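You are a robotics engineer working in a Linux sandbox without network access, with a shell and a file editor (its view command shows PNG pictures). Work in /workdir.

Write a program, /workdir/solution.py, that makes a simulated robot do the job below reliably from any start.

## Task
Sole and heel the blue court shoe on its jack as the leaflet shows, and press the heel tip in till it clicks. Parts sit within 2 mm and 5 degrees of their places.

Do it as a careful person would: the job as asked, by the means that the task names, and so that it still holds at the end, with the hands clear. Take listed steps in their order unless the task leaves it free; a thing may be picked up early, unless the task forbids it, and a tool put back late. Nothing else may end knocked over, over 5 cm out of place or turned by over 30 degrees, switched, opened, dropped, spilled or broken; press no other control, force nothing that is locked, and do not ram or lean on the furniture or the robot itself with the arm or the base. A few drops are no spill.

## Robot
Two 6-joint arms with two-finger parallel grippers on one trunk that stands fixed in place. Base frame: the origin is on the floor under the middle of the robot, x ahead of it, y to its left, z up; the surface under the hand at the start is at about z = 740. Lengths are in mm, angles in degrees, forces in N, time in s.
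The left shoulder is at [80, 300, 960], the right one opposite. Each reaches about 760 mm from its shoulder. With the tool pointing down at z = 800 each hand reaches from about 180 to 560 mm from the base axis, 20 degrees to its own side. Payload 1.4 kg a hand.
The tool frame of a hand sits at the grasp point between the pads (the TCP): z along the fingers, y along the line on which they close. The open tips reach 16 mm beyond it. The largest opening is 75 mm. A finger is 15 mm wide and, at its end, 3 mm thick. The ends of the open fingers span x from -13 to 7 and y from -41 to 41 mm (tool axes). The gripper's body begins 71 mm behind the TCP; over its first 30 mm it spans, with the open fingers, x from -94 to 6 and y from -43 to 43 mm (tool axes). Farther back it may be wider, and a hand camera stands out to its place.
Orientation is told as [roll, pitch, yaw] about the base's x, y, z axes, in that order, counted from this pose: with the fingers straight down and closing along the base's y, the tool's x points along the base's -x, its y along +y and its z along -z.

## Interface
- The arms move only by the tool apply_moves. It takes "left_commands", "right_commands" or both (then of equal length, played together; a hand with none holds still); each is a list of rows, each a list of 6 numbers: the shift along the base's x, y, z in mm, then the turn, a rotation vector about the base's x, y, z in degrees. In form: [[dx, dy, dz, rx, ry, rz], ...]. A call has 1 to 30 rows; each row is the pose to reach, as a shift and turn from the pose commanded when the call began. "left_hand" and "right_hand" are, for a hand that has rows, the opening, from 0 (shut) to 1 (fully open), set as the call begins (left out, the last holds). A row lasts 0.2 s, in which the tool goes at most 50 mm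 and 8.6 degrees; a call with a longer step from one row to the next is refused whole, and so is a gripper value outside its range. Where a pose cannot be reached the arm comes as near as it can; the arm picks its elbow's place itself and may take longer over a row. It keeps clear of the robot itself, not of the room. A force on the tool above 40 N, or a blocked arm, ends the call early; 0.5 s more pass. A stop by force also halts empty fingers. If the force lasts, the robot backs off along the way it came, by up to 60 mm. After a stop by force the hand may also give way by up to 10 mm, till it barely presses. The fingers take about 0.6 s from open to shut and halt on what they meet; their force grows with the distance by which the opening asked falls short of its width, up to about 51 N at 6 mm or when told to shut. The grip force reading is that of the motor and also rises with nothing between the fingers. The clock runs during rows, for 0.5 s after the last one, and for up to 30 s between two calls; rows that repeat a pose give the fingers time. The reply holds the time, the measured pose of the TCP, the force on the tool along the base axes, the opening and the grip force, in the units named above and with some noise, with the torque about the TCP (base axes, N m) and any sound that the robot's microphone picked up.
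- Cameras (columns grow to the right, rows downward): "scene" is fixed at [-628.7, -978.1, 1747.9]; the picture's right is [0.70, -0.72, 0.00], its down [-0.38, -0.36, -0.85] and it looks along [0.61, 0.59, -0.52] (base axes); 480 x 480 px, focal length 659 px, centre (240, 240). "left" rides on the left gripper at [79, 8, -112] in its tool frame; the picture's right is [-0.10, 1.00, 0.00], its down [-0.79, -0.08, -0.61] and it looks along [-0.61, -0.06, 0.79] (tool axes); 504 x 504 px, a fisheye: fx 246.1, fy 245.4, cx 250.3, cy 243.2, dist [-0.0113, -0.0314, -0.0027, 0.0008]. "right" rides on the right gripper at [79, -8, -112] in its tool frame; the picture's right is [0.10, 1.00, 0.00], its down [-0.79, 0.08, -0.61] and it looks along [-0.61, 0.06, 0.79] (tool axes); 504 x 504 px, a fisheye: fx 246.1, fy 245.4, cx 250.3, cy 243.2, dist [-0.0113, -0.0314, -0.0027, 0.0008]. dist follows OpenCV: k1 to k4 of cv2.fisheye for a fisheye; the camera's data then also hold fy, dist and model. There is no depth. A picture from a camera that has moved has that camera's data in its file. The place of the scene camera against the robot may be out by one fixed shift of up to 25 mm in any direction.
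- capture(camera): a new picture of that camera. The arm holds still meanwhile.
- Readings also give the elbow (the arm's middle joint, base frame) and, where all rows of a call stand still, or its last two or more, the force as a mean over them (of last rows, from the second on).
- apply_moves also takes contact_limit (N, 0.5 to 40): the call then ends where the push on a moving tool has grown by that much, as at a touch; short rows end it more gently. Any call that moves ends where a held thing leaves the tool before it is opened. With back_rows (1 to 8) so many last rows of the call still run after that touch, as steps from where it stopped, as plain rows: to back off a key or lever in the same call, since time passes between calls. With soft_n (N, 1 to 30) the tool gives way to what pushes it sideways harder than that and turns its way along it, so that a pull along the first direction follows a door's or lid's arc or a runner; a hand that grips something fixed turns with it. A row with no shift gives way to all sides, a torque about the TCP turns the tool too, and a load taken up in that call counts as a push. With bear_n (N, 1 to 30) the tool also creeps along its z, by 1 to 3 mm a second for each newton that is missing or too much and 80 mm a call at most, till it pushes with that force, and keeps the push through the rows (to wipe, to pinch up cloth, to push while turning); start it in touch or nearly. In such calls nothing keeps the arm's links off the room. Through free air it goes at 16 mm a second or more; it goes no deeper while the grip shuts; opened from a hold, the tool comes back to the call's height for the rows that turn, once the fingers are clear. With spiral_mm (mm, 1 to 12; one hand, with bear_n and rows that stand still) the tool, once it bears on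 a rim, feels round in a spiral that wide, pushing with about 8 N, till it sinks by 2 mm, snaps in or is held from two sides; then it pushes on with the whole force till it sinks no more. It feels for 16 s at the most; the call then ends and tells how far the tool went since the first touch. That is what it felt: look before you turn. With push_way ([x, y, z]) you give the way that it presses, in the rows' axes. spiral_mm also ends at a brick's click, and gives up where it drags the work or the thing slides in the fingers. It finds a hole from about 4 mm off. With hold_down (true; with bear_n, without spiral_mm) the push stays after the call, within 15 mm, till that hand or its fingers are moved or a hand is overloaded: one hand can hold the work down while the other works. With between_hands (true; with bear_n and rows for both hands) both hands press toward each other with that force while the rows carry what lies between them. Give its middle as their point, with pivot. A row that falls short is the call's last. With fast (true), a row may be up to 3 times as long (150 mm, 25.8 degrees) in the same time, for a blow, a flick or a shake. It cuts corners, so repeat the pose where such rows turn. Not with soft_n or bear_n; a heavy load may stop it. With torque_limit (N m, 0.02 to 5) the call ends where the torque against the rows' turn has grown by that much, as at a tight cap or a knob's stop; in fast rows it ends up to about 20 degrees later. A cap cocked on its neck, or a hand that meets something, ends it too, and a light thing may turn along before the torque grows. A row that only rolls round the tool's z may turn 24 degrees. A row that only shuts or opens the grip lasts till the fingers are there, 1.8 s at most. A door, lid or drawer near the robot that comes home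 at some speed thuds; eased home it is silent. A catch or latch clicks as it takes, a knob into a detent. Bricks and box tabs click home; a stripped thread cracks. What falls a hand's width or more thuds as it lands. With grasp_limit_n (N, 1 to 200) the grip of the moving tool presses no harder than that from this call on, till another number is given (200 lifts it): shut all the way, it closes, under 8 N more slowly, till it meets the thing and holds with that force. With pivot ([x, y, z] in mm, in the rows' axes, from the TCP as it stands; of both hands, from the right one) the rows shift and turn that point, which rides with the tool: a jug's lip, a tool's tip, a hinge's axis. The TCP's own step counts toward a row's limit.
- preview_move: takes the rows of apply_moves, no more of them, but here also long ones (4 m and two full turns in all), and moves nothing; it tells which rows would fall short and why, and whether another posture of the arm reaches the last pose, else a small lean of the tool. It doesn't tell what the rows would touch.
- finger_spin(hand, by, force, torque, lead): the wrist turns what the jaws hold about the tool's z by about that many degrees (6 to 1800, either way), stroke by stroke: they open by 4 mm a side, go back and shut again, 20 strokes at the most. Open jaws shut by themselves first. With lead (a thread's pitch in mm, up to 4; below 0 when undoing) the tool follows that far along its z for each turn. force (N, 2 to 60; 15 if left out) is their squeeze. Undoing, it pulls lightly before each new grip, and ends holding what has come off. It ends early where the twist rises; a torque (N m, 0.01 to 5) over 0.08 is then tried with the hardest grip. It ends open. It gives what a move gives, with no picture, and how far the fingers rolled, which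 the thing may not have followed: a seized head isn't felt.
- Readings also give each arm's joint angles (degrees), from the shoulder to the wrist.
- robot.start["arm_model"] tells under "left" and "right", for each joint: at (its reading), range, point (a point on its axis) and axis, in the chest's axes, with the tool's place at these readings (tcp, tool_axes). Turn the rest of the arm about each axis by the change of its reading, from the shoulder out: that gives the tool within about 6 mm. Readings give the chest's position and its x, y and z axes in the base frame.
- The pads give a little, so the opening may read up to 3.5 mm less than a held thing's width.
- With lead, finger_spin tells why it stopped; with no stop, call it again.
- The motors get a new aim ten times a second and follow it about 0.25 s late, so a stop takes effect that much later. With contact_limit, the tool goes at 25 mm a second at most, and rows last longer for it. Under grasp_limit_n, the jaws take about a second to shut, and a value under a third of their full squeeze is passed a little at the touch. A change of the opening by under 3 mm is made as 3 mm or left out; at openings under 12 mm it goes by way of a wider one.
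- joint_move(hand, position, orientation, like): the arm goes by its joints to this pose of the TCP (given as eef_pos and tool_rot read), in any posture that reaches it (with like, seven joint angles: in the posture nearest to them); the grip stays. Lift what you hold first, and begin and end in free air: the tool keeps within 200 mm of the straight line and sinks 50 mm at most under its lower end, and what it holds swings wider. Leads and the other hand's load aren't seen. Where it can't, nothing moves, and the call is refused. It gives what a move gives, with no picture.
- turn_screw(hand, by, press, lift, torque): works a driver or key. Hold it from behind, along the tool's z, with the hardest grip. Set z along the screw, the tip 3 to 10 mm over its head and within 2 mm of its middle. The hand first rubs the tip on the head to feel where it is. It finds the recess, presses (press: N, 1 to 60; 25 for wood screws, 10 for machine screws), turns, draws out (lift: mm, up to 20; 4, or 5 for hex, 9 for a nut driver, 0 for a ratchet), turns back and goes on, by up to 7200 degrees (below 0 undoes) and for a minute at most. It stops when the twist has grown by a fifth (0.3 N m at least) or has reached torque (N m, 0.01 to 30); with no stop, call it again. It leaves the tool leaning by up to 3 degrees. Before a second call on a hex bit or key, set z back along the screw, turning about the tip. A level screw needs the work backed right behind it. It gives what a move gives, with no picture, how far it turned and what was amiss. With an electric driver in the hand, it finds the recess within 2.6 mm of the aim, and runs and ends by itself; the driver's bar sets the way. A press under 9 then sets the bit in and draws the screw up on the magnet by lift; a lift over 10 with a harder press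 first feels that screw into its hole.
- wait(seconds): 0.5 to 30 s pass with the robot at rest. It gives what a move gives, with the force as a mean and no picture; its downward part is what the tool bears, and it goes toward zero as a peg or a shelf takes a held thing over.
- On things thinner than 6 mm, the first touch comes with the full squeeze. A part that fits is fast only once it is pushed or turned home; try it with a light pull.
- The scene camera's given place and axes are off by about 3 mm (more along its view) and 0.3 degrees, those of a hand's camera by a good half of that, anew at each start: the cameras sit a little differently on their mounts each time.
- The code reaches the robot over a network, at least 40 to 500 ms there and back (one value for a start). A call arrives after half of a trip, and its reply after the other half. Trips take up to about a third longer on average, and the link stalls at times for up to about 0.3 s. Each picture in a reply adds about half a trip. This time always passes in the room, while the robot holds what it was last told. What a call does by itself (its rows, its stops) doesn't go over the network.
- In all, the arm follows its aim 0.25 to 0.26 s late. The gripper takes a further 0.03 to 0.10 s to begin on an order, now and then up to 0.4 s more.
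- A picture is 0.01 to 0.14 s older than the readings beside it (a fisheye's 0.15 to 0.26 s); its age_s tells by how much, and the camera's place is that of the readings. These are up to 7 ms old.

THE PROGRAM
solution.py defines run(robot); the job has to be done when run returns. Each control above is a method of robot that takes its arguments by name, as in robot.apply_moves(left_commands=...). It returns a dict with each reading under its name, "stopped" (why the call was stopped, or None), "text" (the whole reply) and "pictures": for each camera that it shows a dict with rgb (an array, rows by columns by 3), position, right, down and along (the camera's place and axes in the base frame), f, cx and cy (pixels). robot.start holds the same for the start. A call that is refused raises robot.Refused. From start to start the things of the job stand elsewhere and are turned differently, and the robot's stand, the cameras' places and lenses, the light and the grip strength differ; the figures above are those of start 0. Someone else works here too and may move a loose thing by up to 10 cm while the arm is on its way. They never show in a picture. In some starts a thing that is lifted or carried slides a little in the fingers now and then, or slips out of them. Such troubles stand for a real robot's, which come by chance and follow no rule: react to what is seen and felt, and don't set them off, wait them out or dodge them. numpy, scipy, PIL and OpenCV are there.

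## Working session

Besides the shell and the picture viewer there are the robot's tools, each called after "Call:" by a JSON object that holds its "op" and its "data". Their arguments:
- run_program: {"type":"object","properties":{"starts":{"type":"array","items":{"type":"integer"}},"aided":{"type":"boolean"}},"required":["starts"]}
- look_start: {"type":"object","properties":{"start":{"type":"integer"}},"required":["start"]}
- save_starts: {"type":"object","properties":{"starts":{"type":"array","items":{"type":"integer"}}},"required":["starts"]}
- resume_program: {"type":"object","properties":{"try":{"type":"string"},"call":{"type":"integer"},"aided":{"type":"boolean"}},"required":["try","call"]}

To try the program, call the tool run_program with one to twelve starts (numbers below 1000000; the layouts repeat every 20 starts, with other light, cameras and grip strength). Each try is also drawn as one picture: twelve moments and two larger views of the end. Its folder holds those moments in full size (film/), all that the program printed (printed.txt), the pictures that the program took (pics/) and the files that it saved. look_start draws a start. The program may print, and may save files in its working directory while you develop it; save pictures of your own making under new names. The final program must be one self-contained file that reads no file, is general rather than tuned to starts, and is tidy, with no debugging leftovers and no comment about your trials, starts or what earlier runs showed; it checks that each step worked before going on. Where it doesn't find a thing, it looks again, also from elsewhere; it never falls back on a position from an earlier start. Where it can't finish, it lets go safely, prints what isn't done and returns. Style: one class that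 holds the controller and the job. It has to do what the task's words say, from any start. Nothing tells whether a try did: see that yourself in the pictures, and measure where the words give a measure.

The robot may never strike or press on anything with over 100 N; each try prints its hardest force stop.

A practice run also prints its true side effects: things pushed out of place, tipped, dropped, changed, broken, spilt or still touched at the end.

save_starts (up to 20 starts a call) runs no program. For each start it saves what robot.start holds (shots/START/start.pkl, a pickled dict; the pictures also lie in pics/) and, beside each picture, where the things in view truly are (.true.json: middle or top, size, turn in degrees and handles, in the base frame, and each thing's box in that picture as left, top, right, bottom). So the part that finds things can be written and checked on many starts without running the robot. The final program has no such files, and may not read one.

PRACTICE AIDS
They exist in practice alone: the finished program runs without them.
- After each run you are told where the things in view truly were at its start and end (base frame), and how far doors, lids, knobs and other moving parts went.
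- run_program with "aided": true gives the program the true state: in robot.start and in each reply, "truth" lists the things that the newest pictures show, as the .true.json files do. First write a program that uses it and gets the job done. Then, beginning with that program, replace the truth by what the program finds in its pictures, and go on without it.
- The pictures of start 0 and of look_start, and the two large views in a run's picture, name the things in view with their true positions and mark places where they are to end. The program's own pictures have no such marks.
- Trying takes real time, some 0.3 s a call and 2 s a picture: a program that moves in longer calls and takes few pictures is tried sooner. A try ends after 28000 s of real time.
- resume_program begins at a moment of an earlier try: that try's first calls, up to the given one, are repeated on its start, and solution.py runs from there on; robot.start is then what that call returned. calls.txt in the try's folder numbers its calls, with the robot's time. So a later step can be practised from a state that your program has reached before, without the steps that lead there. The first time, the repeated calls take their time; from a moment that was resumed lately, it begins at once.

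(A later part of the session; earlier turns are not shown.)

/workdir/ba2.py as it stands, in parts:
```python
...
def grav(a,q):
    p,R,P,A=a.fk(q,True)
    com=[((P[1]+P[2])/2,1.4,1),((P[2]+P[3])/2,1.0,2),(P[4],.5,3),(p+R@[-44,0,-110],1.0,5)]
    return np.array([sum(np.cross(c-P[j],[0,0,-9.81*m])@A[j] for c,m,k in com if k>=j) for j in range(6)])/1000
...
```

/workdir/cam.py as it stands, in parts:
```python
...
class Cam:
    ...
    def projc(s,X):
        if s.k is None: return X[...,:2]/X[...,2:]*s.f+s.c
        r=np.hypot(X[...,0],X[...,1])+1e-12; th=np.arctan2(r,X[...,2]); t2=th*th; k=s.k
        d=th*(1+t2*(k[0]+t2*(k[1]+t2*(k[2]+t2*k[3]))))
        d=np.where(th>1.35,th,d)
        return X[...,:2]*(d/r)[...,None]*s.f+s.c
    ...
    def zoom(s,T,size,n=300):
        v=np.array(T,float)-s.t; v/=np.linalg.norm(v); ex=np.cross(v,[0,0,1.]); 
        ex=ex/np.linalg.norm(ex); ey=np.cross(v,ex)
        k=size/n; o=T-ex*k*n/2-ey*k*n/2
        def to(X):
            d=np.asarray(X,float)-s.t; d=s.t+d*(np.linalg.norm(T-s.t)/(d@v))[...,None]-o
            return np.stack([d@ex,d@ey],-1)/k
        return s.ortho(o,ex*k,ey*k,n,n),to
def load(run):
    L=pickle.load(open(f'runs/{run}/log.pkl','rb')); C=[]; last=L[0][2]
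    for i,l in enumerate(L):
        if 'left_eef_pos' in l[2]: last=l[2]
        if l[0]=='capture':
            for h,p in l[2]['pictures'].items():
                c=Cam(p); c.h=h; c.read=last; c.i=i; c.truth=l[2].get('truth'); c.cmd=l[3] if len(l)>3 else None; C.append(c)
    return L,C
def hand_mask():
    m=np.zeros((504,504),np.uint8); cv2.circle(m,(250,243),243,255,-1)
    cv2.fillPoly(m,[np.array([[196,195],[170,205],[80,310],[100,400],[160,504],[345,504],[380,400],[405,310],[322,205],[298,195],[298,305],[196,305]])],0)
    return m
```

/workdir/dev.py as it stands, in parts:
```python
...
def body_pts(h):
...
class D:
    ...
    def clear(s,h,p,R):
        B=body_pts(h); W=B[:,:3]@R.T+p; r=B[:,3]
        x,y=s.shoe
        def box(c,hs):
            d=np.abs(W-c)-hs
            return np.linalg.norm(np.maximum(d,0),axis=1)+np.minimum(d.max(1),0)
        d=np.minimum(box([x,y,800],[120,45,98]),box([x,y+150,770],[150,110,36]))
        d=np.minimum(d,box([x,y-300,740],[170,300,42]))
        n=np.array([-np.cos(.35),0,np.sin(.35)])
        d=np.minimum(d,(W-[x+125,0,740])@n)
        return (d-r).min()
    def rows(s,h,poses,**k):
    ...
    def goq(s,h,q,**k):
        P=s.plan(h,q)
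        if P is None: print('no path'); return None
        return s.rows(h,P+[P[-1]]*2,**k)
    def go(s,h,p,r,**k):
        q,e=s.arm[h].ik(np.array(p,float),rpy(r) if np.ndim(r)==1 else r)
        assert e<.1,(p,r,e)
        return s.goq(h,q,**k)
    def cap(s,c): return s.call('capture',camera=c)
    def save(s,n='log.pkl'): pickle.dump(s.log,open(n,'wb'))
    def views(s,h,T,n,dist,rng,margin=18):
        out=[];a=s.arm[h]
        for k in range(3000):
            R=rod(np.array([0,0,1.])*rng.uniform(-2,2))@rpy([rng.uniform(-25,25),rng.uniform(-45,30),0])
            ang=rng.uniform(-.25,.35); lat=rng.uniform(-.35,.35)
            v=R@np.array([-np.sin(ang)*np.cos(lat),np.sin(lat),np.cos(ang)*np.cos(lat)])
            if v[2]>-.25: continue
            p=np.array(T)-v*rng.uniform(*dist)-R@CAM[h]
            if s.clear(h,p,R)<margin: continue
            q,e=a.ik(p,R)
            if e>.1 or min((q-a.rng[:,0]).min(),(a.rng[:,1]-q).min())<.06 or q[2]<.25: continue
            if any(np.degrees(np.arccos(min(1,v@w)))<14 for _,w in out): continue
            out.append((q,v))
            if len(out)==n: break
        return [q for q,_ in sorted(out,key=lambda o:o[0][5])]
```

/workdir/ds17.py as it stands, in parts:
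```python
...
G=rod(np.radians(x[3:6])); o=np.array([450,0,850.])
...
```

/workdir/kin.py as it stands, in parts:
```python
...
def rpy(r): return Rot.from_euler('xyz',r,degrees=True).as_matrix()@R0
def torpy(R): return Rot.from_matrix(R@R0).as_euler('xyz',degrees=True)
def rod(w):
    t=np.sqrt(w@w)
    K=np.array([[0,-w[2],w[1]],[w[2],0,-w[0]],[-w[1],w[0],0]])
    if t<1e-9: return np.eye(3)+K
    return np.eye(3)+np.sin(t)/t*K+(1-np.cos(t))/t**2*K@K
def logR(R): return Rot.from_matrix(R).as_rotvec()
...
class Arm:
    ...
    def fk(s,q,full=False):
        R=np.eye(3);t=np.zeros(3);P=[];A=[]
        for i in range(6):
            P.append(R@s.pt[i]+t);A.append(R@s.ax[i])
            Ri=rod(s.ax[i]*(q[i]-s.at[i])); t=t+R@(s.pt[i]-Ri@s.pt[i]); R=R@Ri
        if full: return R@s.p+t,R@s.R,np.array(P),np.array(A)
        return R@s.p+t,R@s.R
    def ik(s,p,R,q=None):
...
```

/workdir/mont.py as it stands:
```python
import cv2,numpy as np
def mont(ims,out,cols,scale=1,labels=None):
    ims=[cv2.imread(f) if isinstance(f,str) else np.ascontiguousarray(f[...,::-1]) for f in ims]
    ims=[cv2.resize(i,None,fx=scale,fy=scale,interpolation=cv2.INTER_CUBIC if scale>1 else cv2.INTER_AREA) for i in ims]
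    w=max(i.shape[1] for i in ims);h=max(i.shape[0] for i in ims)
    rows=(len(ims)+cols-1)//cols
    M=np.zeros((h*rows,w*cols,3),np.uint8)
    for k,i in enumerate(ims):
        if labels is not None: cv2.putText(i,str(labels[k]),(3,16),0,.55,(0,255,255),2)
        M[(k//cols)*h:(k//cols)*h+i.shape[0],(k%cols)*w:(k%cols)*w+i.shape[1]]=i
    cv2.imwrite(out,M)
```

View /workdir/v/a.png

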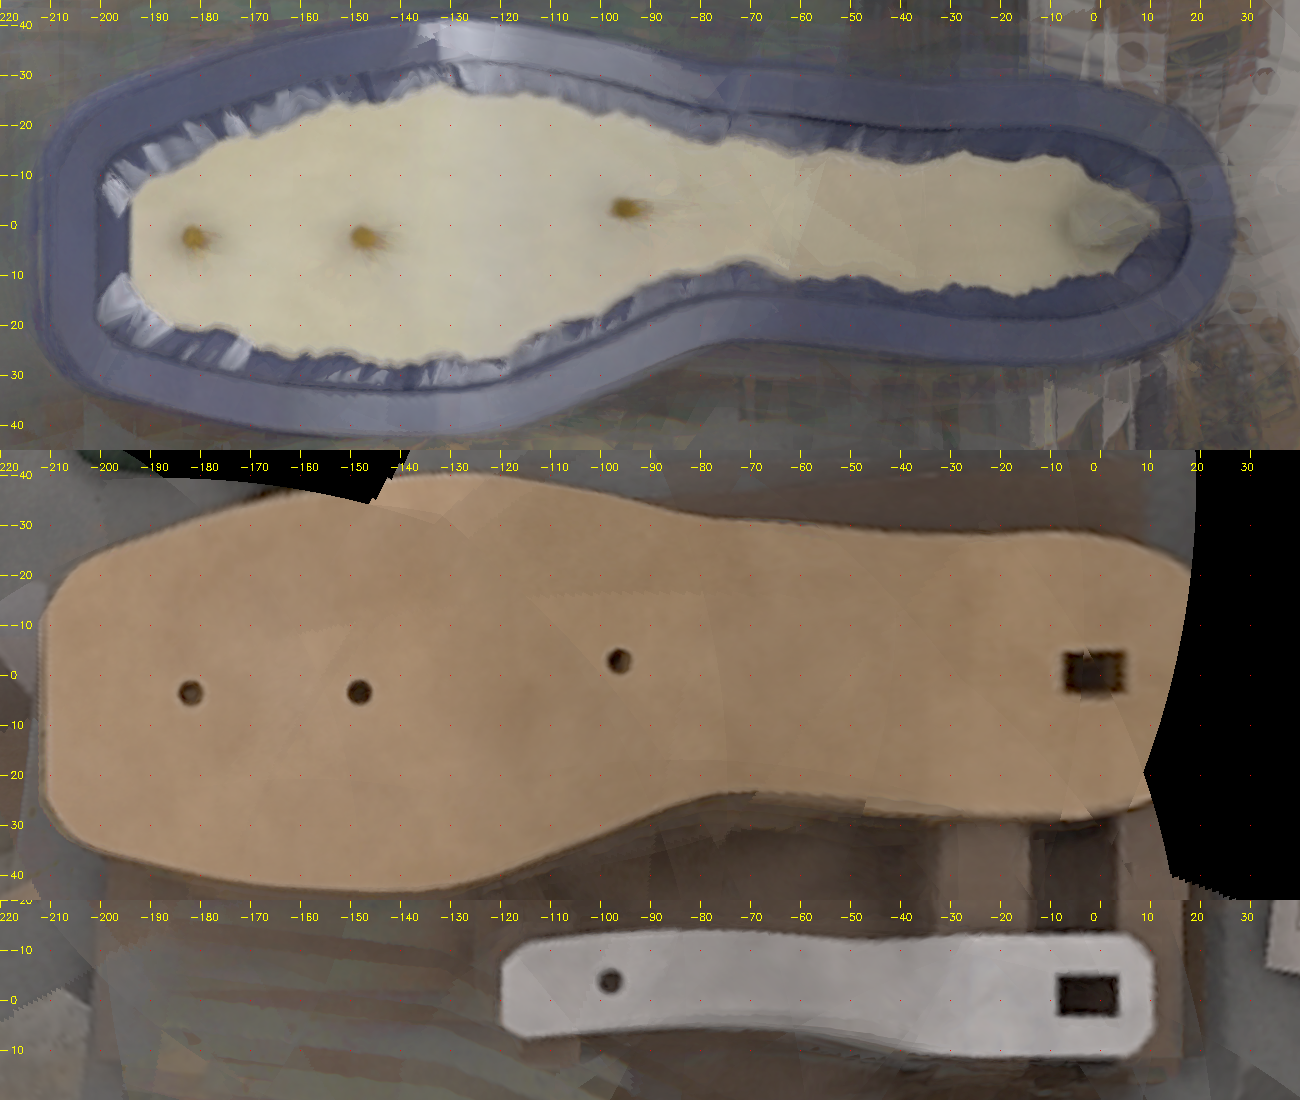

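```bash
cd /workdir; cat > core.py <<'E'
import numpy as np, cv2
from types import SimpleNamespace as Record

def unit(v): return v/(np.linalg.norm(v,axis=-1,keepdims=True)+1e-12)

def arch(x,A):
    return np.interp(x,A[:2],[A[2],0.])

def bent(outline,z,A=None):
    """3-D ring from an outline; on the arch it gets corners at both bends."""
    o=np.asarray(outline,float)
    if A is None: return np.c_[o,np.full(len(o),float(z))]
    out=[]
    for a,b in zip(o,np.roll(o,-1,0)):
        out.append(a)
        out+=[a+(b-a)*(k-a[0])/(b[0]-a[0]) for k in sorted(A[:2],reverse=bool(a[0]>b[0])) if (a[0]-k)*(b[0]-k)<0]
    out=np.array(out)
    return np.c_[out,z+arch(out[:,0],A)]

def circle(x,y,r,n=12):
    a=np.arange(n)*2*np.pi/n
    return np.c_[x+r*np.cos(a),y+r*np.sin(a)]

def rect(a,b): return np.array([[a,b],[-a,b],[-a,-b],[a,-b]],float)

def dee(front,start,back,half,half0=None,e=1.):
    a=np.radians(np.arange(-90,91,15)); half0=half if half0 is None else half0
    return np.r_[[[front,-half0]],np.c_[start+(back-start)*np.abs(np.cos(a))**e,half*np.sign(a)*np.abs(np.sin(a))**e],[[front,half0]]]

def loft(rings,hole=False,weights=None,solid=True,A=None):
    """Edges (ends, both face normals, crease weight, silhouette weight) and triangles of a body through counter-clockwise rings, bottom first."""
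    rings=np.array(rings); nxt=np.roll(rings,-1,1)
    side=unit(np.cross(nxt[:-1]+nxt[1:]-rings[:-1]-rings[1:],rings[1:]+nxt[1:]-rings[:-1]-nxt[:-1]))*(-1 if hole else 1)
    mid=(rings[0,:,0]+nxt[0,:,0])/2
    slope=0*mid if A is None else arch(mid+.01,A)*50-arch(mid-.01,A)*50
    up=unit(np.c_[-slope,0*mid,1+0*mid])
    faces=np.r_[[-up],side,[up]]
    E=[];w=[1.]*len(rings) if weights is None else weights
    for k in range(len(rings)): E.append(np.c_[rings[k],nxt[k],faces[k],faces[k+1],np.full(len(up),w[k])])
    for k in range(len(rings)-1):
        if not hole: E.append(np.c_[rings[k],rings[k+1],np.roll(side[k],1,0),side[k],np.full(len(up),min(w[k],w[k+1]) if weights is None else max(w[k],w[k+1]))])
    T=[np.zeros((0,3,3))]
    if solid:
        for k in range(len(rings)-1): T+=[np.stack([rings[k],nxt[k],nxt[k+1]],1),np.stack([rings[k],nxt[k+1],rings[k+1]],1)]
        if not hole:
            for k in (0,-1):
                c=rings[k,:,1].mean(); a,b=rings[k].copy(),nxt[k].copy(); a[:,1]=b[:,1]=c
                T+=[np.stack([rings[k],nxt[k],b],1),np.stack([rings[k],b,a],1)]
    return np.vstack(E),np.vstack(T)

def painted(ring,weight=1.,closed=True):
    ring=np.asarray(ring,float); up=np.tile([0,0,1.],(len(ring),1))
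    E=np.c_[ring,np.roll(ring,-1,0),up,up,np.full(len(ring),-weight)]
    return E if closed else E[:-1],np.zeros((0,3,3))

def mesh(pieces,step=1.7):
    E=np.vstack([p[0] for p in pieces]); T=np.vstack([p[1] for p in pieces])
    E=E[E[:,12]!=0]
    length=np.linalg.norm(E[:,3:6]-E[:,:3],axis=1); n=np.maximum(1,np.round(length/step+.0137)).astype(int)
    i=np.repeat(np.arange(len(E)),n); t=(np.arange(len(i))-(np.cumsum(n)-n)[i]+.5)/n[i]; E=E[i]
    T=T[np.linalg.norm(np.cross(T[:,1]-T[:,0],T[:,2]-T[:,0]),axis=1)>.05]
    return Record(P=E[:,:3]+(E[:,3:6]-E[:,:3])*t[:,None],T=unit(E[:,3:6]-E[:,:3]),N1=E[:,6:9],N2=E[:,9:12],
                  sharp=((E[:,6:9]*E[:,9:12]).sum(1)<.8)|(E[:,12]<0),w=np.abs(E[:,12]),len=(length/n)[i],tris=T,paint=E[:,12]<0)

def hidden(X,tris,slack=1.2):
    """Which points (camera frame) lie behind one of the triangles."""
    if not len(tris) or not len(X): return np.zeros(len(X),bool)
    a,b,c=tris.astype(np.float32).transpose(1,0,2); X=X.astype(np.float32)
    vol=(np.cross(a,b)*c).sum(1); s=np.sign(vol)[:,None]
    u,v,w=(X@(np.cross(p,q)*s).T for p,q in ((a,b),(b,c),(c,a)))
    near=(1-slack/np.linalg.norm(X,axis=1))[:,None]
    return ((u>0)&(v>0)&(w>0)&((u+v+w)*near>np.abs(vol))).any(1)

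def gradients(rgb,sigma=.7):
    im=rgb.astype(np.float32)@np.array([[.35,.5,.15],[.7,-.6,-.1],[-.25,-.45,.7]],np.float32).T
    im=cv2.GaussianBlur(im,(0,0),sigma)
    return im,cv2.Scharr(im,-1,1,0,scale=1/32),cv2.Scharr(im,-1,0,1,scale=1/32)

def sample(im,u):
    u=u.astype(np.float32)
    return cv2.remap(im,u[...,0],u[...,1],cv2.INTER_LINEAR,borderMode=cv2.BORDER_REPLICATE)

def edge_profile(G,u,n,reach):
    """Strength of edges across the normals n, at half-pixel steps."""
    s=np.arange(-reach,reach+.01,.5); t=n[:,::-1]*[1,-1]
    p=u[:,None]+s[None,:,None]*n[:,None]
    gx,gy=(sum(sample(g,p+k*t[:,None]) for k in (-.8,.8))/2 for g in G[1:])
    across=np.linalg.norm(gx*n[:,0,None,None]+gy*n[:,1,None,None],axis=2)
    along=np.linalg.norm(gx*t[:,0,None,None]+gy*t[:,1,None,None],axis=2)
    return s,across,along

def match_edges(G,u,n,sigma,limits=None,floor=2.):
    s,m,along=edge_profile(G,u,n,np.ceil(2.5*sigma+1))
    l,c,r=m[:,:-2],m[:,1:-1],m[:,2:]
    pos=s[1:-1]+.25*(l-r)/np.minimum(l-2*c+r,-1e-6)
    q=np.clip(c-.8*along[:,1:-1],0,None)*((c>=l)&(c>r)); q=q*q/(q*q+floor**2)*np.sqrt(c/(m.max(1,keepdims=True)+1e-6))
    if limits is not None: q=q*(pos>limits[0][:,None])*(pos<limits[1][:,None])
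    k=(q*np.exp(-.5*(np.clip(pos,-50,50)/sigma)**2)).argmax(1); i=np.arange(len(u))
    return np.where(q[i,k]>0,pos[i,k],0),q[i,k]

def neighbours(u,n):
    """Distance to the next parallel model edge on either side."""
    d=u[None]-u[:,None]; a=(d*n[:,None]).sum(2); b=d[...,0]*n[:,None,1]-d[...,1]*n[:,None,0]
    near=(np.abs(b)<2)&(np.abs(n@n.T)>.85)&(np.abs(a)>.35+.3*np.abs(b))
    return np.where(near&(a<0),a,-99).max(1),np.where(near&(a>0),a,99).min(1)
E
cat > shapes.py <<'E'
from core import *
def plate(outline,z0,z1,holes,A=None):
    P=[loft([bent(outline,z0,A),bent(outline,z1,A)],A=A)]
    for h in holes: P.append(loft([bent(h,z0,A),bent(h,z1,A)],hole=True,weights=[.3,1.],A=A))
    return P
def build(name,p):
    A=p['arch']; pins=p['pins']; ring=lambda i:circle(*pins[i],p['hole'][0]); slot=rect(*p['slot'])
    if name=='shoe':
        P=[painted(bent(p['insole'],0,A)),loft([bent(p['rim'],-25,A),bent(p['rim'],p['rimz'][0],A)],weights=[0,1],A=A)]
        P[1]=(P[1][0][:2*len(bent(p['rim'],0,A))],np.zeros((0,3,3)))
        P.append((P[0][0][:0],loft([bent(p['rim'],-25,A),bent(p['rim'],0,A)],A=A)[1]))
        r=p['pinr'][0]
        for (x,y),top in zip(pins,p['pintop']):
            P.append(loft([bent(circle(x,y,a),z) for a,z in ((r,arch(x,A)),(r,top-p['pinr'][2]),(p['pinr'][1],top))],weights=[.5,1,1]))
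        a,b,a2,b2,z1,z2,rb=p['post']
        P.append(loft([bent(rect(a,b),0),bent(rect(a,b),z1),bent(rect(a2,b2),z2)],weights=[.3,1,1]))
        P.append(painted(bent(circle(0,0,rb),z2),1.5))
        return mesh(P)
    if name=='shank': return mesh(plate(p['shank'],0,p['t_shank'][0],[ring(2),slot],A))
    if name=='cork': return mesh(plate(p['cork'],A[2],A[2]+p['t_cork'][0],[ring(0),ring(1)]))
    if name=='sole': return mesh(plate(p['sole'],2,2+p['t_sole'][0],[ring(0),ring(1),ring(2),slot],A))
    if name=='tread': return mesh(plate(p['tread'],A[2]+6,A[2]+6+p['t_tread'][0],[ring(0),ring(1)]))
    if name=='heel':
        h=p['t_heel'][0]
        R=[bent(dee(*d),6+h*k/4) for k,d in enumerate(p['heel'])]
        return mesh([loft(R),loft([bent(slot,6+h-4),bent(slot,6+h)],hole=True,weights=[0,1.5])])
    if name=='plate': return mesh(plate(dee(*p['plate']),38,38+p['t_plate'][0],[slot]))
    if name=='tip':
        t,l,r=p['t_tip']
        return mesh([loft([bent(dee(*p['tip'][0]),41),bent(dee(*p['tip'][1]),41+t)]),loft([bent(circle(0,0,r),41-l),bent(circle(0,0,r),41)],weights=[1,.3])])
E
cat > init_shapes.py <<'E'
from ds17 import *
from shapes import *
def resample(c,n):
    c=np.r_[c,c[:1]]; s=np.r_[0,np.cumsum(np.linalg.norm(np.diff(c,axis=0),axis=1))]; t=np.arange(n)*s[-1]/n
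    return np.c_[np.interp(t,s,c[:,0]),np.interp(t,s,c[:,1])]
def ccw(c): return c if (c[:,0]*np.roll(c[:,1],-1)-c[:,1]*np.roll(c[:,0],-1)).sum()>0 else c[::-1]
def trace(m,o,k,eps):
    c=max(cv2.findContours(m.astype(np.uint8),0,1)[0],key=cv2.contourArea)
    return ccw(cv2.approxPolyDP(c,eps/k,True)[:,0]*k+o)
p={}
a=np.load('/tmp/o0.npy'); g=cv2.GaussianBlur(a,(0,0),1.5); p['insole']=trace((g[...,1]>95)&(g[...,0]-g[...,2]>4),[-220,-45],.2,.35)
a=np.load('/tmp/o2.npy'); p['shank']=ccw(np.array([(-117.5,-6.5),(-115,-10.5),(-110,-12),(-95,-13),(-78,-13.3),(-60,-12.5),(-45,-12),(-32,-12.2),(-12,-12.2),(7.5,-12),(13,-7),(13,7),(7.5,12),(-12,12.2),(-32,11.5),(-45,9.5),(-60,7),(-78,6),(-95,7),(-112,8.5),(-117.5,5)]))
s=[(-211,-10),(-209.5,-14.5),(-204,-21.5),(-198,-25),(-189,-28.5),(-179,-31.5),(-169,-34.5),(-159,-37),(-149,-38.5),(-139,-39.7),(-127,-40),(-118,-39.7),(-109,-38.5),(-99,-36.5),(-89,-34),(-79,-32),(-66,-31),(-52,-29.5),(-38,-28.7),(-22,-28.3),(-10,-28.5),(0,-28),(8,-26),(16,-22),(22,-15),(25.5,-7),(26.3,0),(25.5,7),(22,15),(16,22),(8,26),(0,28),(-10,28.5),(-22,28.3),(-38,26.5),(-52,25),(-62,24),(-70,23.3),(-78,24),(-89,27.5),(-99,31.5),(-109,35.5),(-119,39.5),(-127,41.7),(-139,43),(-149,42.7),(-159,42.2),(-169,41.2),(-179,39.7),(-189,38),(-198,36),(-205,32.5),(-210,26),(-211,20)]
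p['sole']=ccw(np.array(s,float)); p['rim']=p['sole'].copy()
c=[(-41.5,0),(-39,-5.5),(-33,-10.5),(-25,-15),(-15,-18.5),(-5,-21),(5,-22.7),(14,-23.5),(20,-22),(25,-17),(27.5,-10),(28,0),(28,12),(27.3,22),(24.5,30),(19.5,34),(13,35.2),(3,34.8),(-8,34),(-18,32.3),(-28,29),(-35,25),(-40,18),(-41.7,9)]
p['cork']=ccw(np.array(c)-[-25,7.2]+[-181.5,2.5])
c=[(-47.5,0),(-45,-6),(-39,-12.5),(-31,-17.5),(-21,-21),(-10,-23),(2,-23.7),(11,-23.5),(17.5,-21.5),(22,-17),(24.3,-10),(24.6,0),(24.6,12),(24.2,23),(22,30),(17.5,34),(11,35.7),(2,36),(-10,35.5),(-21,34),(-31,31),(-39,26),(-45,19),(-47.7,10)]
p['tread']=ccw(np.array(c)-[-26.5,6.6]+[-181.5,2.5])
p.update(arch=[-132,-28,40],pins=[[-181.3,2.6],[-147.5,2.6],[-95.4,-3.2]],hole=[2.3],slot=[6.2,4.2],rimz=[2],pinr=[1.6,.8,1.5],pintop=[50,50,34],post=[5.5,3.5,4.2,3,37,41,1.9],
 t_shank=[2],t_cork=[2],t_sole=[4],t_tread=[3.5],t_heel=[32],t_plate=[3],t_tip=[7,13,1.5],
 heel=[[-30,-2,26,28,28,1],[-27,-2,22.5,24,24,1],[-24,-2,20,21,21,1],[-21,-1,18,19,19,1],[-18,-1,17,18,18,1]],plate=[-18,-1,17,18,18,1],tip=[[-18,-1,17,17.5,17.5,1]]*2)
p={k:np.array(v,float) for k,v in p.items()}
print(len(p['insole']))
Rz=lambda a:rod(np.radians([0,0,a]))
pose={'shoe':(np.array([515.7,20.3,843.5]),Rz(0)),'sole':(np.array([497.5,144.5,757.]),Rz(-7)),'shank':(np.array([507.5,224.3,759.]),Rz(-7)),
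 'cork':(np.array([338.9+181.3,-96.5-2.6,758-40]),Rz(0)),'tread':(np.array([469.2+181.3,-97.6-2.6,757.7-46]),Rz(0)),'plate':(np.array([424,-186,758-38.]),Rz(0)),'heel':(np.array([499,-185.7,748-6.]),Rz(0))}
R=Rz(138)@rod(np.radians([0,-34,0])); pose['tip']=(np.array([532,-268,748])-R@[-.5,0,38],R)
pickle.dump((p,pose),open('model0.pkl','wb'))
E
python3 init_shapes.py
cat > offfit.py <<'E'
from shapes import *
from kin import *
from cam import hand_mask
from mont import mont
HM=cv2.erode(hand_mask(),np.ones((9,9),np.uint8))
def skew(v):
    z=0*v[:,0]; return np.stack([np.stack([z,-v[:,2],v[:,1]],1),np.stack([v[:,2],z,-v[:,0]],1),np.stack([-v[:,1],v[:,0],z],1)],1)
def visible(c,m,pose,others,spacing=2.2):
    t,R=pose; Rc=c.R.T@R; tc=c.R.T@(t-c.t); X=m.P@Rc.T+tc; v=unit(m.P-(-Rc.T@tc))
    f1,f2=-(m.N1*v).sum(1),-(m.N2*v).sum(1); sil=(f1>0)!=(f2>0)
    i=np.where((sil|(m.sharp&(f1>0)&(f2>0)))&(X[:,2]>20))[0]; u=c.projc(X[i])
    ok=(u>2).all(1)&(u<501).all(1); i,u=i[ok],u[ok]; ok=HM[u[:,1].astype(int),u[:,0].astype(int)]>0; i,u=i[ok],u[ok]
    ok=~hidden(X[i],np.vstack([m.tris@Rc.T+tc]+others)); i,u=i[ok],u[ok]
    d=(c.projc(X[i]+.01*m.T[i]@Rc.T)-u)/.01; l=np.linalg.norm(d,axis=1); n=unit(d)[:,::-1]*[1,-1]
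    out=(c.projc(X[i]+.01*(m.N1[i]+m.N2[i])@Rc.T)-u); n=n*np.where(m.paint[i],1,np.sign((out*n).sum(1)+1e-12))[:,None]
    w=m.w[i]*np.minimum(1,l*m.len[i]/spacing)*np.where(sil[i]|m.paint[i],1,.5)
    return i,u,n,w,sil[i]
def draw(c,M,pose,T,size,n=360):
    im,to=c.zoom(np.array(T,float),size,n); im=np.ascontiguousarray((255*(im/255.)**.6).astype(np.uint8))
    for k in pose:
        i=visible(c,M[k],pose[k],[])[0]
        for x,y in to(M[k].P[i]@pose[k][1].T+pose[k][0]):
            if 0<=x<n-1 and 0<=y<n-1: im[int(y+.5),int(x+.5)]=[255,0,0]
    return im
OUT=('insole','rim','sole','shank','cork','tread')
USES={'shoe':['arch','pins','insole','rim','rimz','pinr','pintop','post'],'shank':['arch','pins','hole','slot','shank','t_shank'],'cork':['pins','hole','cork','t_cork'],'sole':['arch','pins','hole','slot','sole','t_sole'],
 'tread':['pins','hole','tread','t_tread'],'heel':['slot','heel','t_heel'],'plate':['slot','plate','t_plate'],'tip':['tip','t_tip']}
def fit(p,sets,sigmas,free=True,dmax=270):
    """sets: list of (cams, poses)"""
    for sg in sigmas:
        idx={};N=0;basis={}
        for k,v in p.items():
            if k in OUT:
                nr=unit(unit(np.roll(v,-1,0)-v)+unit(v-np.roll(v,1,0)))[:,::-1]*[1,-1]; basis[k]=[np.eye(len(v))[j][:,None]*nr for j in range(len(v))]
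            else: basis[k]=[e.reshape(v.shape) for e in np.eye(v.size)]
            idx[k]=N+np.arange(len(basis[k])); N+=len(basis[k])
        NS=N; names={k for _,pose in sets for k in pose}; M={k:build(k,p) for k in names}; dP={}
        for k in names:
            dP[k]=np.array([(build(k,{**p,a:p[a]+1e-6*b}).P-M[k].P)/1e-6 for a in USES[k] for b in basis[a]]) if free else np.zeros((sum(len(idx[a]) for a in USES[k]),)+M[k].P.shape)
        N+=sum(6*len(C)+6*len(pose) for C,pose in sets); H=np.zeros((N,N)); g=np.zeros(N); o=NS; stat={k:[] for k in names}; upd=[]
        for C,pose in sets:
            oo={k:o+6*j for j,k in enumerate(pose)}; o+=6*len(pose); cen={k:pose[k][0]+pose[k][1]@M[k].P.mean(0) for k in pose}
            for k in pose: H[oo[k]+np.arange(6),oo[k]+np.arange(6)]+=[.05]*3+[100]*3; upd.append((pose,k,oo[k],cen[k]))
            for c in C:
                if not hasattr(c,'G'): c.G=gradients(c.rgb); c.tp,c.Rp=c.t.copy(),c.R.copy()
                pw=np.r_[[1/.7**2]*3,[1/.0025**2]*3]*getattr(c,'pw',1); a=o+np.arange(6); H[a,a]+=pw; g[a]-=pw*np.r_[c.t-c.tp,logR(c.R@c.Rp.T)]; upd.append((c,None,o,None))
                tr={k:(M[k].tris@pose[k][1].T+pose[k][0]-c.t)@c.R for k in pose}
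                for k in pose:
                    if np.linalg.norm(cen[k]-c.t)>dmax: continue
                    i,u,n,w,sil=visible(c,M[k],pose[k],[tr[j] for j in pose if j!=k and j in('shoe','heel','sole')])
                    if len(i)<10: continue
                    lo,hi=neighbours(u,n); gap=np.minimum(-lo,hi)
                    s,q=match_edges(c.G,u,n,sg,(lo/2,hi/2) if sg<1.6 else None)
                    w=w*q/(1+(s/(sg*.7))**2)**2*np.clip((gap-.5)/2.5,.1,1)/.8**2; stat[k].append(np.c_[s,q,w])
                    D=M[k].P[i]@pose[k][1].T+pose[k][0]-c.t; Xc=D@c.R
                    J=np.stack([((c.projc(Xc+1e-3*e)-u)*n).sum(1)/1e-3 for e in np.eye(3)],1)@c.R.T
                    JJ=np.c_[-J,-np.cross(D,J),J,np.cross(D+c.t-cen[k],J),np.einsum('pnj,nj->np',dP[k][:,i],J@pose[k][1])]
                    cols=np.r_[a,oo[k]+np.arange(6),np.concatenate([idx[b] for b in USES[k]])]
                    H[np.ix_(cols,cols)]+=JJ.T@(JJ*w[:,None]); g[cols]+=JJ.T@(w*s)
                o+=6
        for k in p:
            wv=np.full(p[k].shape if k not in OUT else len(p[k]),1. if k in OUT else .5)
            if k in('heel','plate','tip'): wv[...,5]=200
            if k=='pins': wv[0,1]=1e6
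            H[idx[k],idx[k]]+=wv.ravel()
        # the toe pins lie on a line along x
        a=idx['pins'][[1,3]]; H[np.ix_(a,a)]+=1e6*np.array([[1,-1],[-1,1]]); g[a]-=1e6*np.array([1,-1])*(p['pins'][0,1]-p['pins'][1,1]); H[a[0],a[0]]-=1e6
        d=np.linalg.solve(H,g)
        for k in p: p[k]=p[k]+sum(b*x for b,x in zip(basis[k],d[idx[k]]))
        for ob,k,j,cen in upd:
            R=rod(d[j+3:j+6])
            if k is None: ob.t=ob.t+d[j:j+3]; ob.R=R@ob.R
            else: ob[k]=(R@(ob[k][0]-cen)+cen+d[j:j+3],R@ob[k][1])
        print(sg,' '.join('%s %.2f/%.2f'%(k,np.median(np.abs(np.vstack(v)[:,0][np.vstack(v)[:,1]>.3])),np.mean((np.vstack(v)[:,1]>.3)&(np.abs(np.vstack(v)[:,0])<1))) for k,v in stat.items() if v),flush=True)
    return p
E
cat > /tmp/f1.py <<'E'
import sys; sys.path.insert(0,'/workdir')
from ds17 import *
from offfit import *
p,pose=pickle.load(open('model0.pkl','rb'))
fit(p,[(C,pose)],[3,3,2,2,1.5],False)
fit(p,[(C,pose)],[2,1.5,1.5,1.2,1,1,1,1,1,1])
pickle.dump((p,pose,[(c.t,c.R) for c in C]),open('model1.pkl','wb'))
for k in p:
    if k not in OUT: print(k,p[k].round(2).tolist())
for k in pose: print(k,pose[k][0],np.degrees(logR(pose[k][1])))
M={k:build(k,p) for k in pose}
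V=[(1,[515,21,865],70),(5,[515,21,875],60),(12,[350,21,888],70),(8,[425,21,875],250),(26,[499,-186,765],80),(29,[499,-186,765],80),(40,[532,-268,748],60),(37,[532,-268,748],60),(33,[424,-186,760],60),(67,[460,230,780],150),(62,[410,157,785],260),(22,[487,-98,760],100)]
mont([draw(C[i],M,pose,T,s) for i,T,s in V],'v/a.png',4)
E
time python3 /tmp/f1.py
```

```text
132
3 shank 0.73/0.63 plate 0.91/0.53 heel 1.19/0.41 tip 1.92/0.21 tread 1.14/0.42 cork 0.82/0.62 sole 0.59/0.75 shoe 0.88/0.54
3 shank 0.43/0.77 plate 0.69/0.65 heel 0.43/0.77 tip 0.92/0.49 tread 1.13/0.43 cork 0.48/0.80 sole 0.46/0.81 shoe 0.76/0.61
2 shank 0.41/0.78 plate 0.59/0.71 heel 0.37/0.81 tip 0.58/0.63 tread 1.08/0.44 cork 0.47/0.80 sole 0.43/0.83 shoe 0.69/0.64
2 shank 0.39/0.77 plate 0.56/0.71 heel 0.36/0.81 tip 0.50/0.68 tread 1.07/0.44 cork 0.46/0.79 sole 0.40/0.83 shoe 0.68/0.64
1.5 shank 0.28/0.71 plate 0.44/0.70 heel 0.33/0.80 tip 0.44/0.66 tread 0.77/0.46 cork 0.37/0.75 sole 0.32/0.78 shoe 0.62/0.64
2 shank 0.37/0.77 plate 0.53/0.71 heel 0.35/0.81 tip 0.47/0.67 tread 0.90/0.51 cork 0.43/0.77 sole 0.39/0.83 shoe 0.67/0.64
1.5 shank 0.16/0.85 plate 0.21/0.82 heel 0.18/0.90 tip 0.36/0.72 tread 0.27/0.70 cork 0.16/0.92 sole 0.15/0.83 shoe 0.35/0.77
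1.5 shank 0.14/0.90 plate 0.18/0.83 heel 0.14/0.91 tip 0.35/0.74 tread 0.19/0.88 cork 0.14/0.99 sole 0.13/0.84 shoe 0.28/0.79
1.2 shank 0.12/0.99 plate 0.17/0.84 heel 0.13/0.92 tip 0.34/0.75 tread 0.15/0.91 cork 0.12/0.99 sole 0.12/0.84 shoe 0.26/0.80
1 shank 0.11/0.99 plate 0.16/0.85 heel 0.13/0.91 tip 0.33/0.75 tread 0.15/0.91 cork 0.12/0.99 sole 0.11/0.84 shoe 0.24/0.80
1 shank 0.10/0.99 plate 0.16/0.85 heel 0.13/0.92 tip 0.32/0.75 tread 0.15/0.88 cork 0.12/0.99 sole 0.11/0.84 shoe 0.23/0.80
1 shank 0.10/0.99 plate 0.16/0.86 heel 0.13/0.92 tip 0.32/0.75 tread 0.14/0.91 cork 0.12/0.98 sole 0.11/0.84 shoe 0.23/0.80
1 shank 0.10/0.99 plate 0.17/0.85 heel 0.12/0.92 tip 0.32/0.74 tread 0.14/0.91 cork 0.12/0.99 sole 0.11/0.84 shoe 0.22/0.80
1 shank 0.10/0.99 plate 0.17/0.84 heel 0.12/0.92 tip 0.31/0.74 tread 0.15/0.88 cork 0.12/0.99 sole 0.11/0.84 shoe 0.22/0.80
1 shank 0.10/0.99 plate 0.18/0.87 heel 0.12/0.92 tip 0.30/0.74 tread 0.14/0.91 cork 0.12/0.99 sole 0.11/0.84 shoe 0.22/0.80
arch [-126.74, -31.74, 39.54]
pins [[-181.88, 2.69], [-147.9, 2.69], [-95.89, -3.14]]
hole [2.42]
slot [6.28, 4.29]
rimz [2.54]
pinr [1.98, 1.11, 1.36]
pintop [50.65, 50.81, 34.56]
post [6.05, 4.07, 4.7, 3.13, 38.92, 41.75, 1.96]
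t_shank [0.05]
t_cork [0.06]
t_sole [3.98]
t_tread [0.0]
t_heel [31.75]
t_plate [0.4]
t_tip [7.78, 11.26, 1.51]
heel [[-29.08, -12.55, 27.2, 27.97, 27.42, 0.8], [-24.5, -1.15, 23.53, 22.9, 23.25, 0.87], [-21.26, -0.71, 20.26, 19.44, 20.16, 0.83], [-18.79, -0.33, 17.86, 16.5, 17.97, 0.87], [-18.06, -10.0, 16.86, 17.52, 16.97, 0.75]]
plate [-18.31, -10.29, 16.89, 17.54, 17.05, 0.76]
tip [[-19.54, -5.14, 15.96, 16.81, 16.43, 0.81], [-18.11, -4.72, 16.43, 16.9, 16.63, 0.83]]
shoe [515.71  20.17 842.39] [-0.13  0.29  0.06]
sole [497.89 144.16 756.06] [-0.21  0.34 -7.32]
shank [508.1  223.39 760.07] [-0.22  0.33 -7.37]
cork [520.23 -98.26 718.25] [0.1  0.51 0.27]
tread [ 651.01 -100.23  713.72] [-0.13  0.25  0.01]
plate [ 424.37 -186.1   721.57] [-0.16 -0.42  0.21]
heel [ 498.72 -185.97  740.94] [-0.14  0.18  0.14]
tip [ 513.47 -252.63  715.64] [ 40.72 -15.74 133.78]
real	0m29.617s
user	0m27.906s
sys	0m1.719s
```

View /workdir/v/a.png

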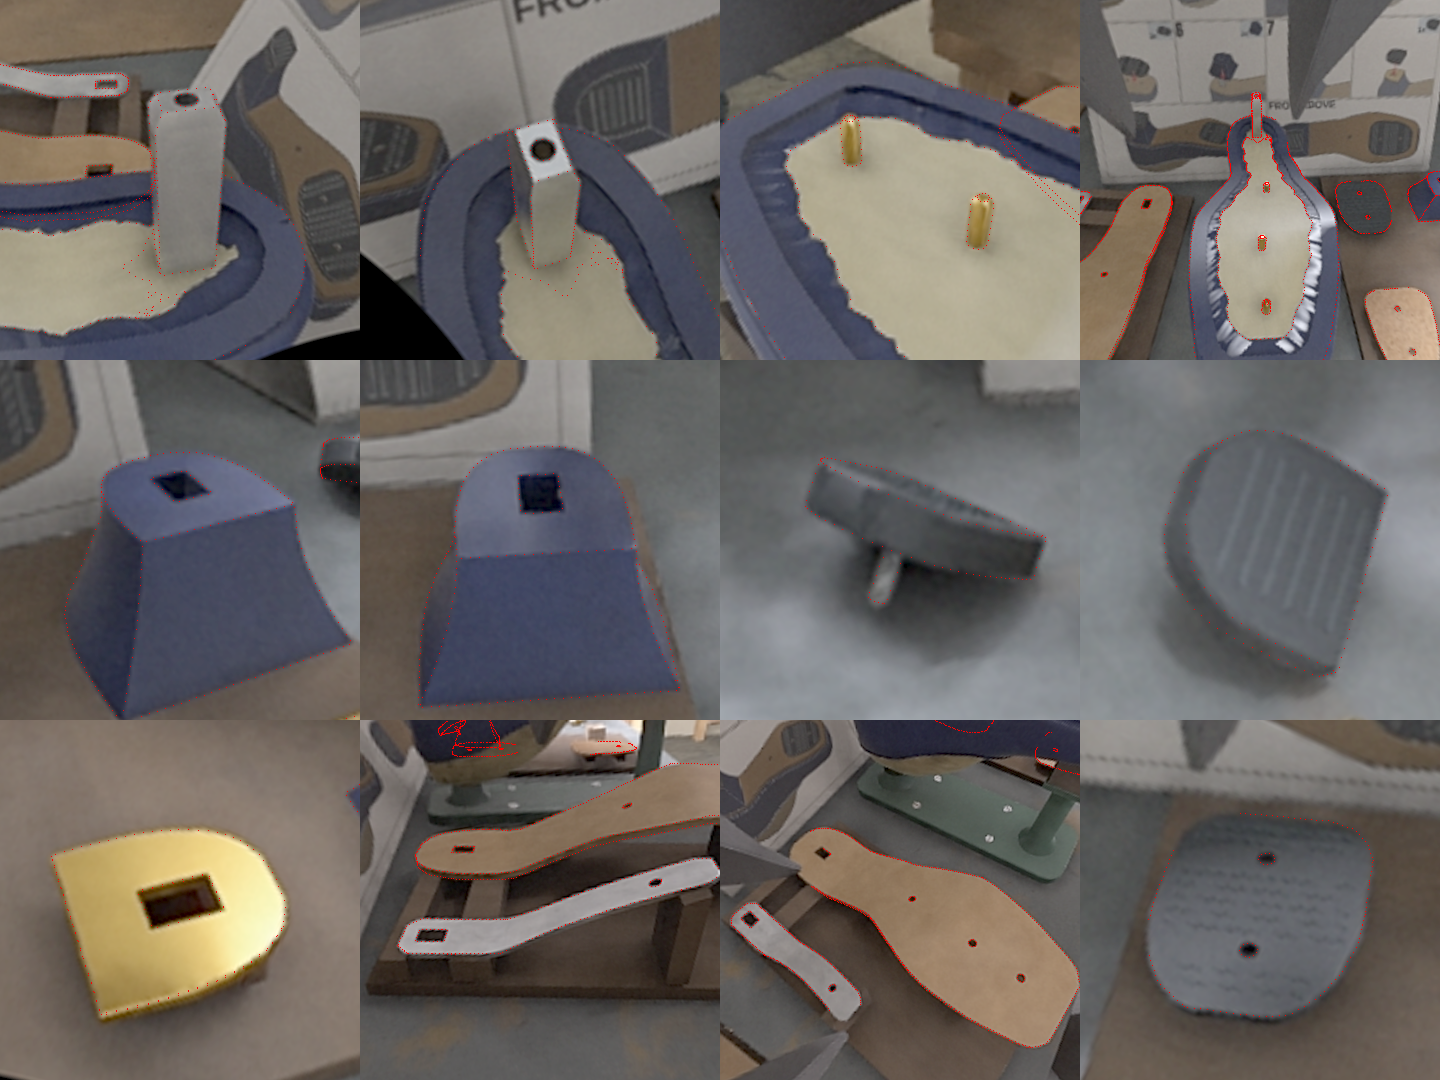

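```bash
cd /workdir
python3 - <<'E'
import re
s=open('dev.py').read()
s=s.replace("n=np.array([-np.cos(.35),0,np.sin(.35)])","n=np.array([-np.cos(.54),0,np.sin(.54)])").replace("[x+125,0,740]","[x+120,0,740]")
s=s.replace("        return (d-r).min()","""        o='left' if h=='right' else 'right'; B2=body_pts(o); W2=B2[:,:3]@s.cmd[o][1].T+s.cmd[o][0]
        d=np.minimum(d,(np.linalg.norm(W[:,None]-W2[None],axis=2)-B2[:,3]).min(1)-15)
        return (d-r).min()""")
s=s.replace("def views(s,h,T,n,dist,rng,margin=18):","def views(s,h,T,n,dist,rng,margin=18,low=-.25,pr=(-45,30)):").replace("if v[2]>-.25","if v[2]>low").replace("rng.uniform(-45,30)","rng.uniform(*pr)")
open('dev.py','w').write(s)
E
cat > solution.py <<'E'
import sys; sys.path.insert(0,'/workdir')
from dev import *
def run(robot):
    d=D(robot); d.shoe=(425,21); rng=np.random.default_rng(1)
    for op in (1,.75,.5,.25,0,1):
        o=d.rows('right',[d.cmd['right']]*4,right_hand=op); print(op,o['right_opening'],o['right_finger_force']); d.cap('right')
    qh=d.q['left'].copy()
    for q in d.views('left',[490,150,765],5,(120,170),rng):
        if d.goq('left',q): d.cap('left')
    d.goq('left',qh)
    for yaw,pit,op in ((0,-10,1),(70,0,.3),(-70,-10,1),(0,-50,.4)):
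        d.go('right',[340,-60,960],[0,pit,yaw],right_hand=op)
        p,R=d.cmd['right']
        V=d.views('left',p+R@[-10,0,-10],4,(110,190),rng,low=.3,pr=(-85,0)); print(len(V))
        for q in V:
            if d.goq('left',q): d.cap('left')
        d.goq('left',qh)
    d.save()
E
```

```text
(no output)
```

Call:
{"op": "run_program", "data": {"starts": [17]}}

```text
start 17: the program ran to its end; ended at 79 s after 32 calls; force stops 0; side effects: none; picture: runs/005_start17/film.png
truly, at the start (base frame, mm): steel shank middle [458.0, 230.0, 779.0], turned 173.0 degrees; leather sole middle [409.0, 157.0, 782.0], turned 173.0 degrees; cork filler middle [357.0, -98.0, 759.0], turned -180.0 degrees; rubber tread middle [487.0, -98.0, 760.0], turned -180.0 degrees; block heel middle [499.0, -186.0, 764.0], turned 180.0 degrees; heel plate middle [424.0, -186.0, 759.0], turned 180.0 degrees; heel tip middle [532.0, -268.0, 748.0], turned -42.0 degrees; white strap middle [435.0, -305.0, 744.0]; white strap end middle [347.0, -304.0, 746.0], turned -90.0 degrees; black strap middle [435.0, -364.0, 743.0]; black strap end middle [324.0, -364.0, 746.0], turned -90.0 degrees; sole rest middle [412.0, 182.0, 770.0], turned 173.0 degrees; white strap end middle [523.0, -304.0, 746.0], turned -90.0 degrees; tagged party shoe middle [390.0, 450.0, 760.0], turned -2.0 degrees; black strap end middle [546.0, -364.0, 746.0], turned -90.0 degrees; cork sandal sole middle [435.0, -469.0, 760.0], turned 0.0 degrees
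truly, at the end (base frame, mm): steel shank middle [458.0, 230.0, 779.0], turned 173.0 degrees; leather sole middle [409.0, 157.0, 782.0], turned 173.0 degrees; cork filler middle [357.0, -98.0, 759.0], turned -180.0 degrees; rubber tread middle [487.0, -98.0, 760.0], turned -180.0 degrees; block heel middle [499.0, -186.0, 764.0], turned 180.0 degrees; heel plate middle [424.0, -186.0, 759.0], turned 180.0 degrees; heel tip middle [532.0, -268.0, 748.0], turned -42.0 degrees; unsoled court shoe middle [425.0, 21.0, 830.0], turned -180.0 degrees; sole rest middle [412.0, 182.0, 770.0], turned 173.0 degrees; tagged party shoe middle [390.0, 450.0, 760.0], turned -2.0 degrees; parts board middle [425.0, -138.0, 752.0], turned -90.0 degrees; pink shoe box right lid wing middle [399.0, 564.0, 741.0], turned to 0.0 degrees (shut 90.0, open 0.0); pink shoe box right inner wall middle [198.0, 476.0, 741.0], turned to 0.0 degrees (shut 90.0, open 0.0); pink shoe box right back ear middle [297.0, 549.0, 741.0], turned to 0.0 degrees (shut 90.0, open 0.0); white strap end middle [347.0, -304.0, 746.0], turned -90.0 degrees; white strap middle [435.0, -305.0, 744.0]
truly, parts that move: pink shoe box right lid wing turns from 90 (shut) to 0 (open) degrees: 0 at the start, 0 to 0 on the way, 0 at the end; pink shoe box right inner wall turns from 90 (shut) to 0 (open) degrees: 0 at the start, 0 to 0 on the way, 0 at the end; pink shoe box right back ear turns from 90 (shut) to 0 (open) degrees: 0 at the start, 0 to 0 on the way, 0 at the end
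1 74.9 0.1
0.75 55.9 0.1
0.5 38.0 0.0
0.25 19.0 0.0
0 0.0 38.3
1 74.9 0.0
0
0
0
0
```

```bash
cd /workdir; export OMP_NUM_THREADS=1; python3 - <<'E'
s=open('dev.py').read()
s=s.replace("pr=(-45,30)):","pr=(-45,30),ar=(-.25,.35)):").replace("rng.uniform(-.25,.35)","rng.uniform(*ar)").replace("range(3000)","range(6000)")
open('dev.py','w').write(s)
from dev import *
from types import SimpleNamespace as NS
d=D(NS(start=pickle.load(open('shots/17/start.pkl','rb')))); d.shoe=(425,21); rng=np.random.default_rng(1)
for yaw,pit,op in ((0,-10,1),(70,0,.3),(-70,-10,1),(0,-50,.4)):
    p=np.array([340,-60,940.]);R=rpy([0,pit,yaw]); print(d.arm['right'].ik(p,R)[1],d.clear('right',p,R)); d.cmd['right']=(p,R)
    V=d.views('left',p+R@[-10,0,-10],4,(150,230),rng,low=.3,pr=(-85,0),ar=(-.45,.1),margin=12); print([ (d.arm['left'].fk(q)[0].round(),torpy(d.arm['left'].fk(q)[1]).round()) for q in V])
E
```

```text
0.0037066360616790917 21.02753870813615
[(array([ 234., -143., 1068.]), array([  25.,  -26., -106.])), (array([ 294.,   33., 1046.]), array([ -9., -84., -50.])), (array([ 457.,   43., 1072.]), array([-21., -25.,  12.]))]
0.011049419462267451 23.77193620927417
[(array([ 215.,  -94., 1078.]), array([  18.,  -35., -109.])), (array([ 249.,  -77., 1087.]), array([ 13., -83., -37.])), (array([ 456.,   91., 1020.]), array([-23.,  -1.,  31.])), (array([ 372.,  117., 1008.]), array([-25.,  -3.,  46.]))]
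0.01863460008490847 26.892594991407996
[(array([ 379.,   94., 1052.]), array([-13., -12.,  47.]))]
0.0011979689201098154 22.353087143182506
[(array([ 379.,  -22., 1113.]), array([   4.,  -75., -102.])), (array([ 414.,  -41., 1086.]), array([ -9., -42., -40.])), (array([ 396.,  -64., 1099.]), array([ -5., -39., -34.])), (array([ 304.,  123., 1017.]), array([-17.,  -0.,  78.]))]
```

```bash
cd /workdir; python3 - <<'E'
from cam import *
from mont import mont
L,C=load('005_start17')
ims=[]
for i in (0,2,3,4):
    im=cv2.resize((255*(C[i].rgb[180:350,130:370]/255.)**.55).astype(np.uint8),None,fx=3,fy=3,interpolation=cv2.INTER_CUBIC)
    for x in range(140,370,20):
        cv2.putText(im,str(x),((x-130)*3-10,12),0,.35,(255,255,0))
        for y in range(180,350,20): cv2.circle(im,((x-130)*3+1,(y-180)*3+1),1,(255,0,0),-1); cv2.putText(im,str(y),(0,(y-180)*3+4),0,.35,(255,255,0))
    ims.append(im)
mont(ims,'v/a.png',2)
E
```

```text
(no output)
```

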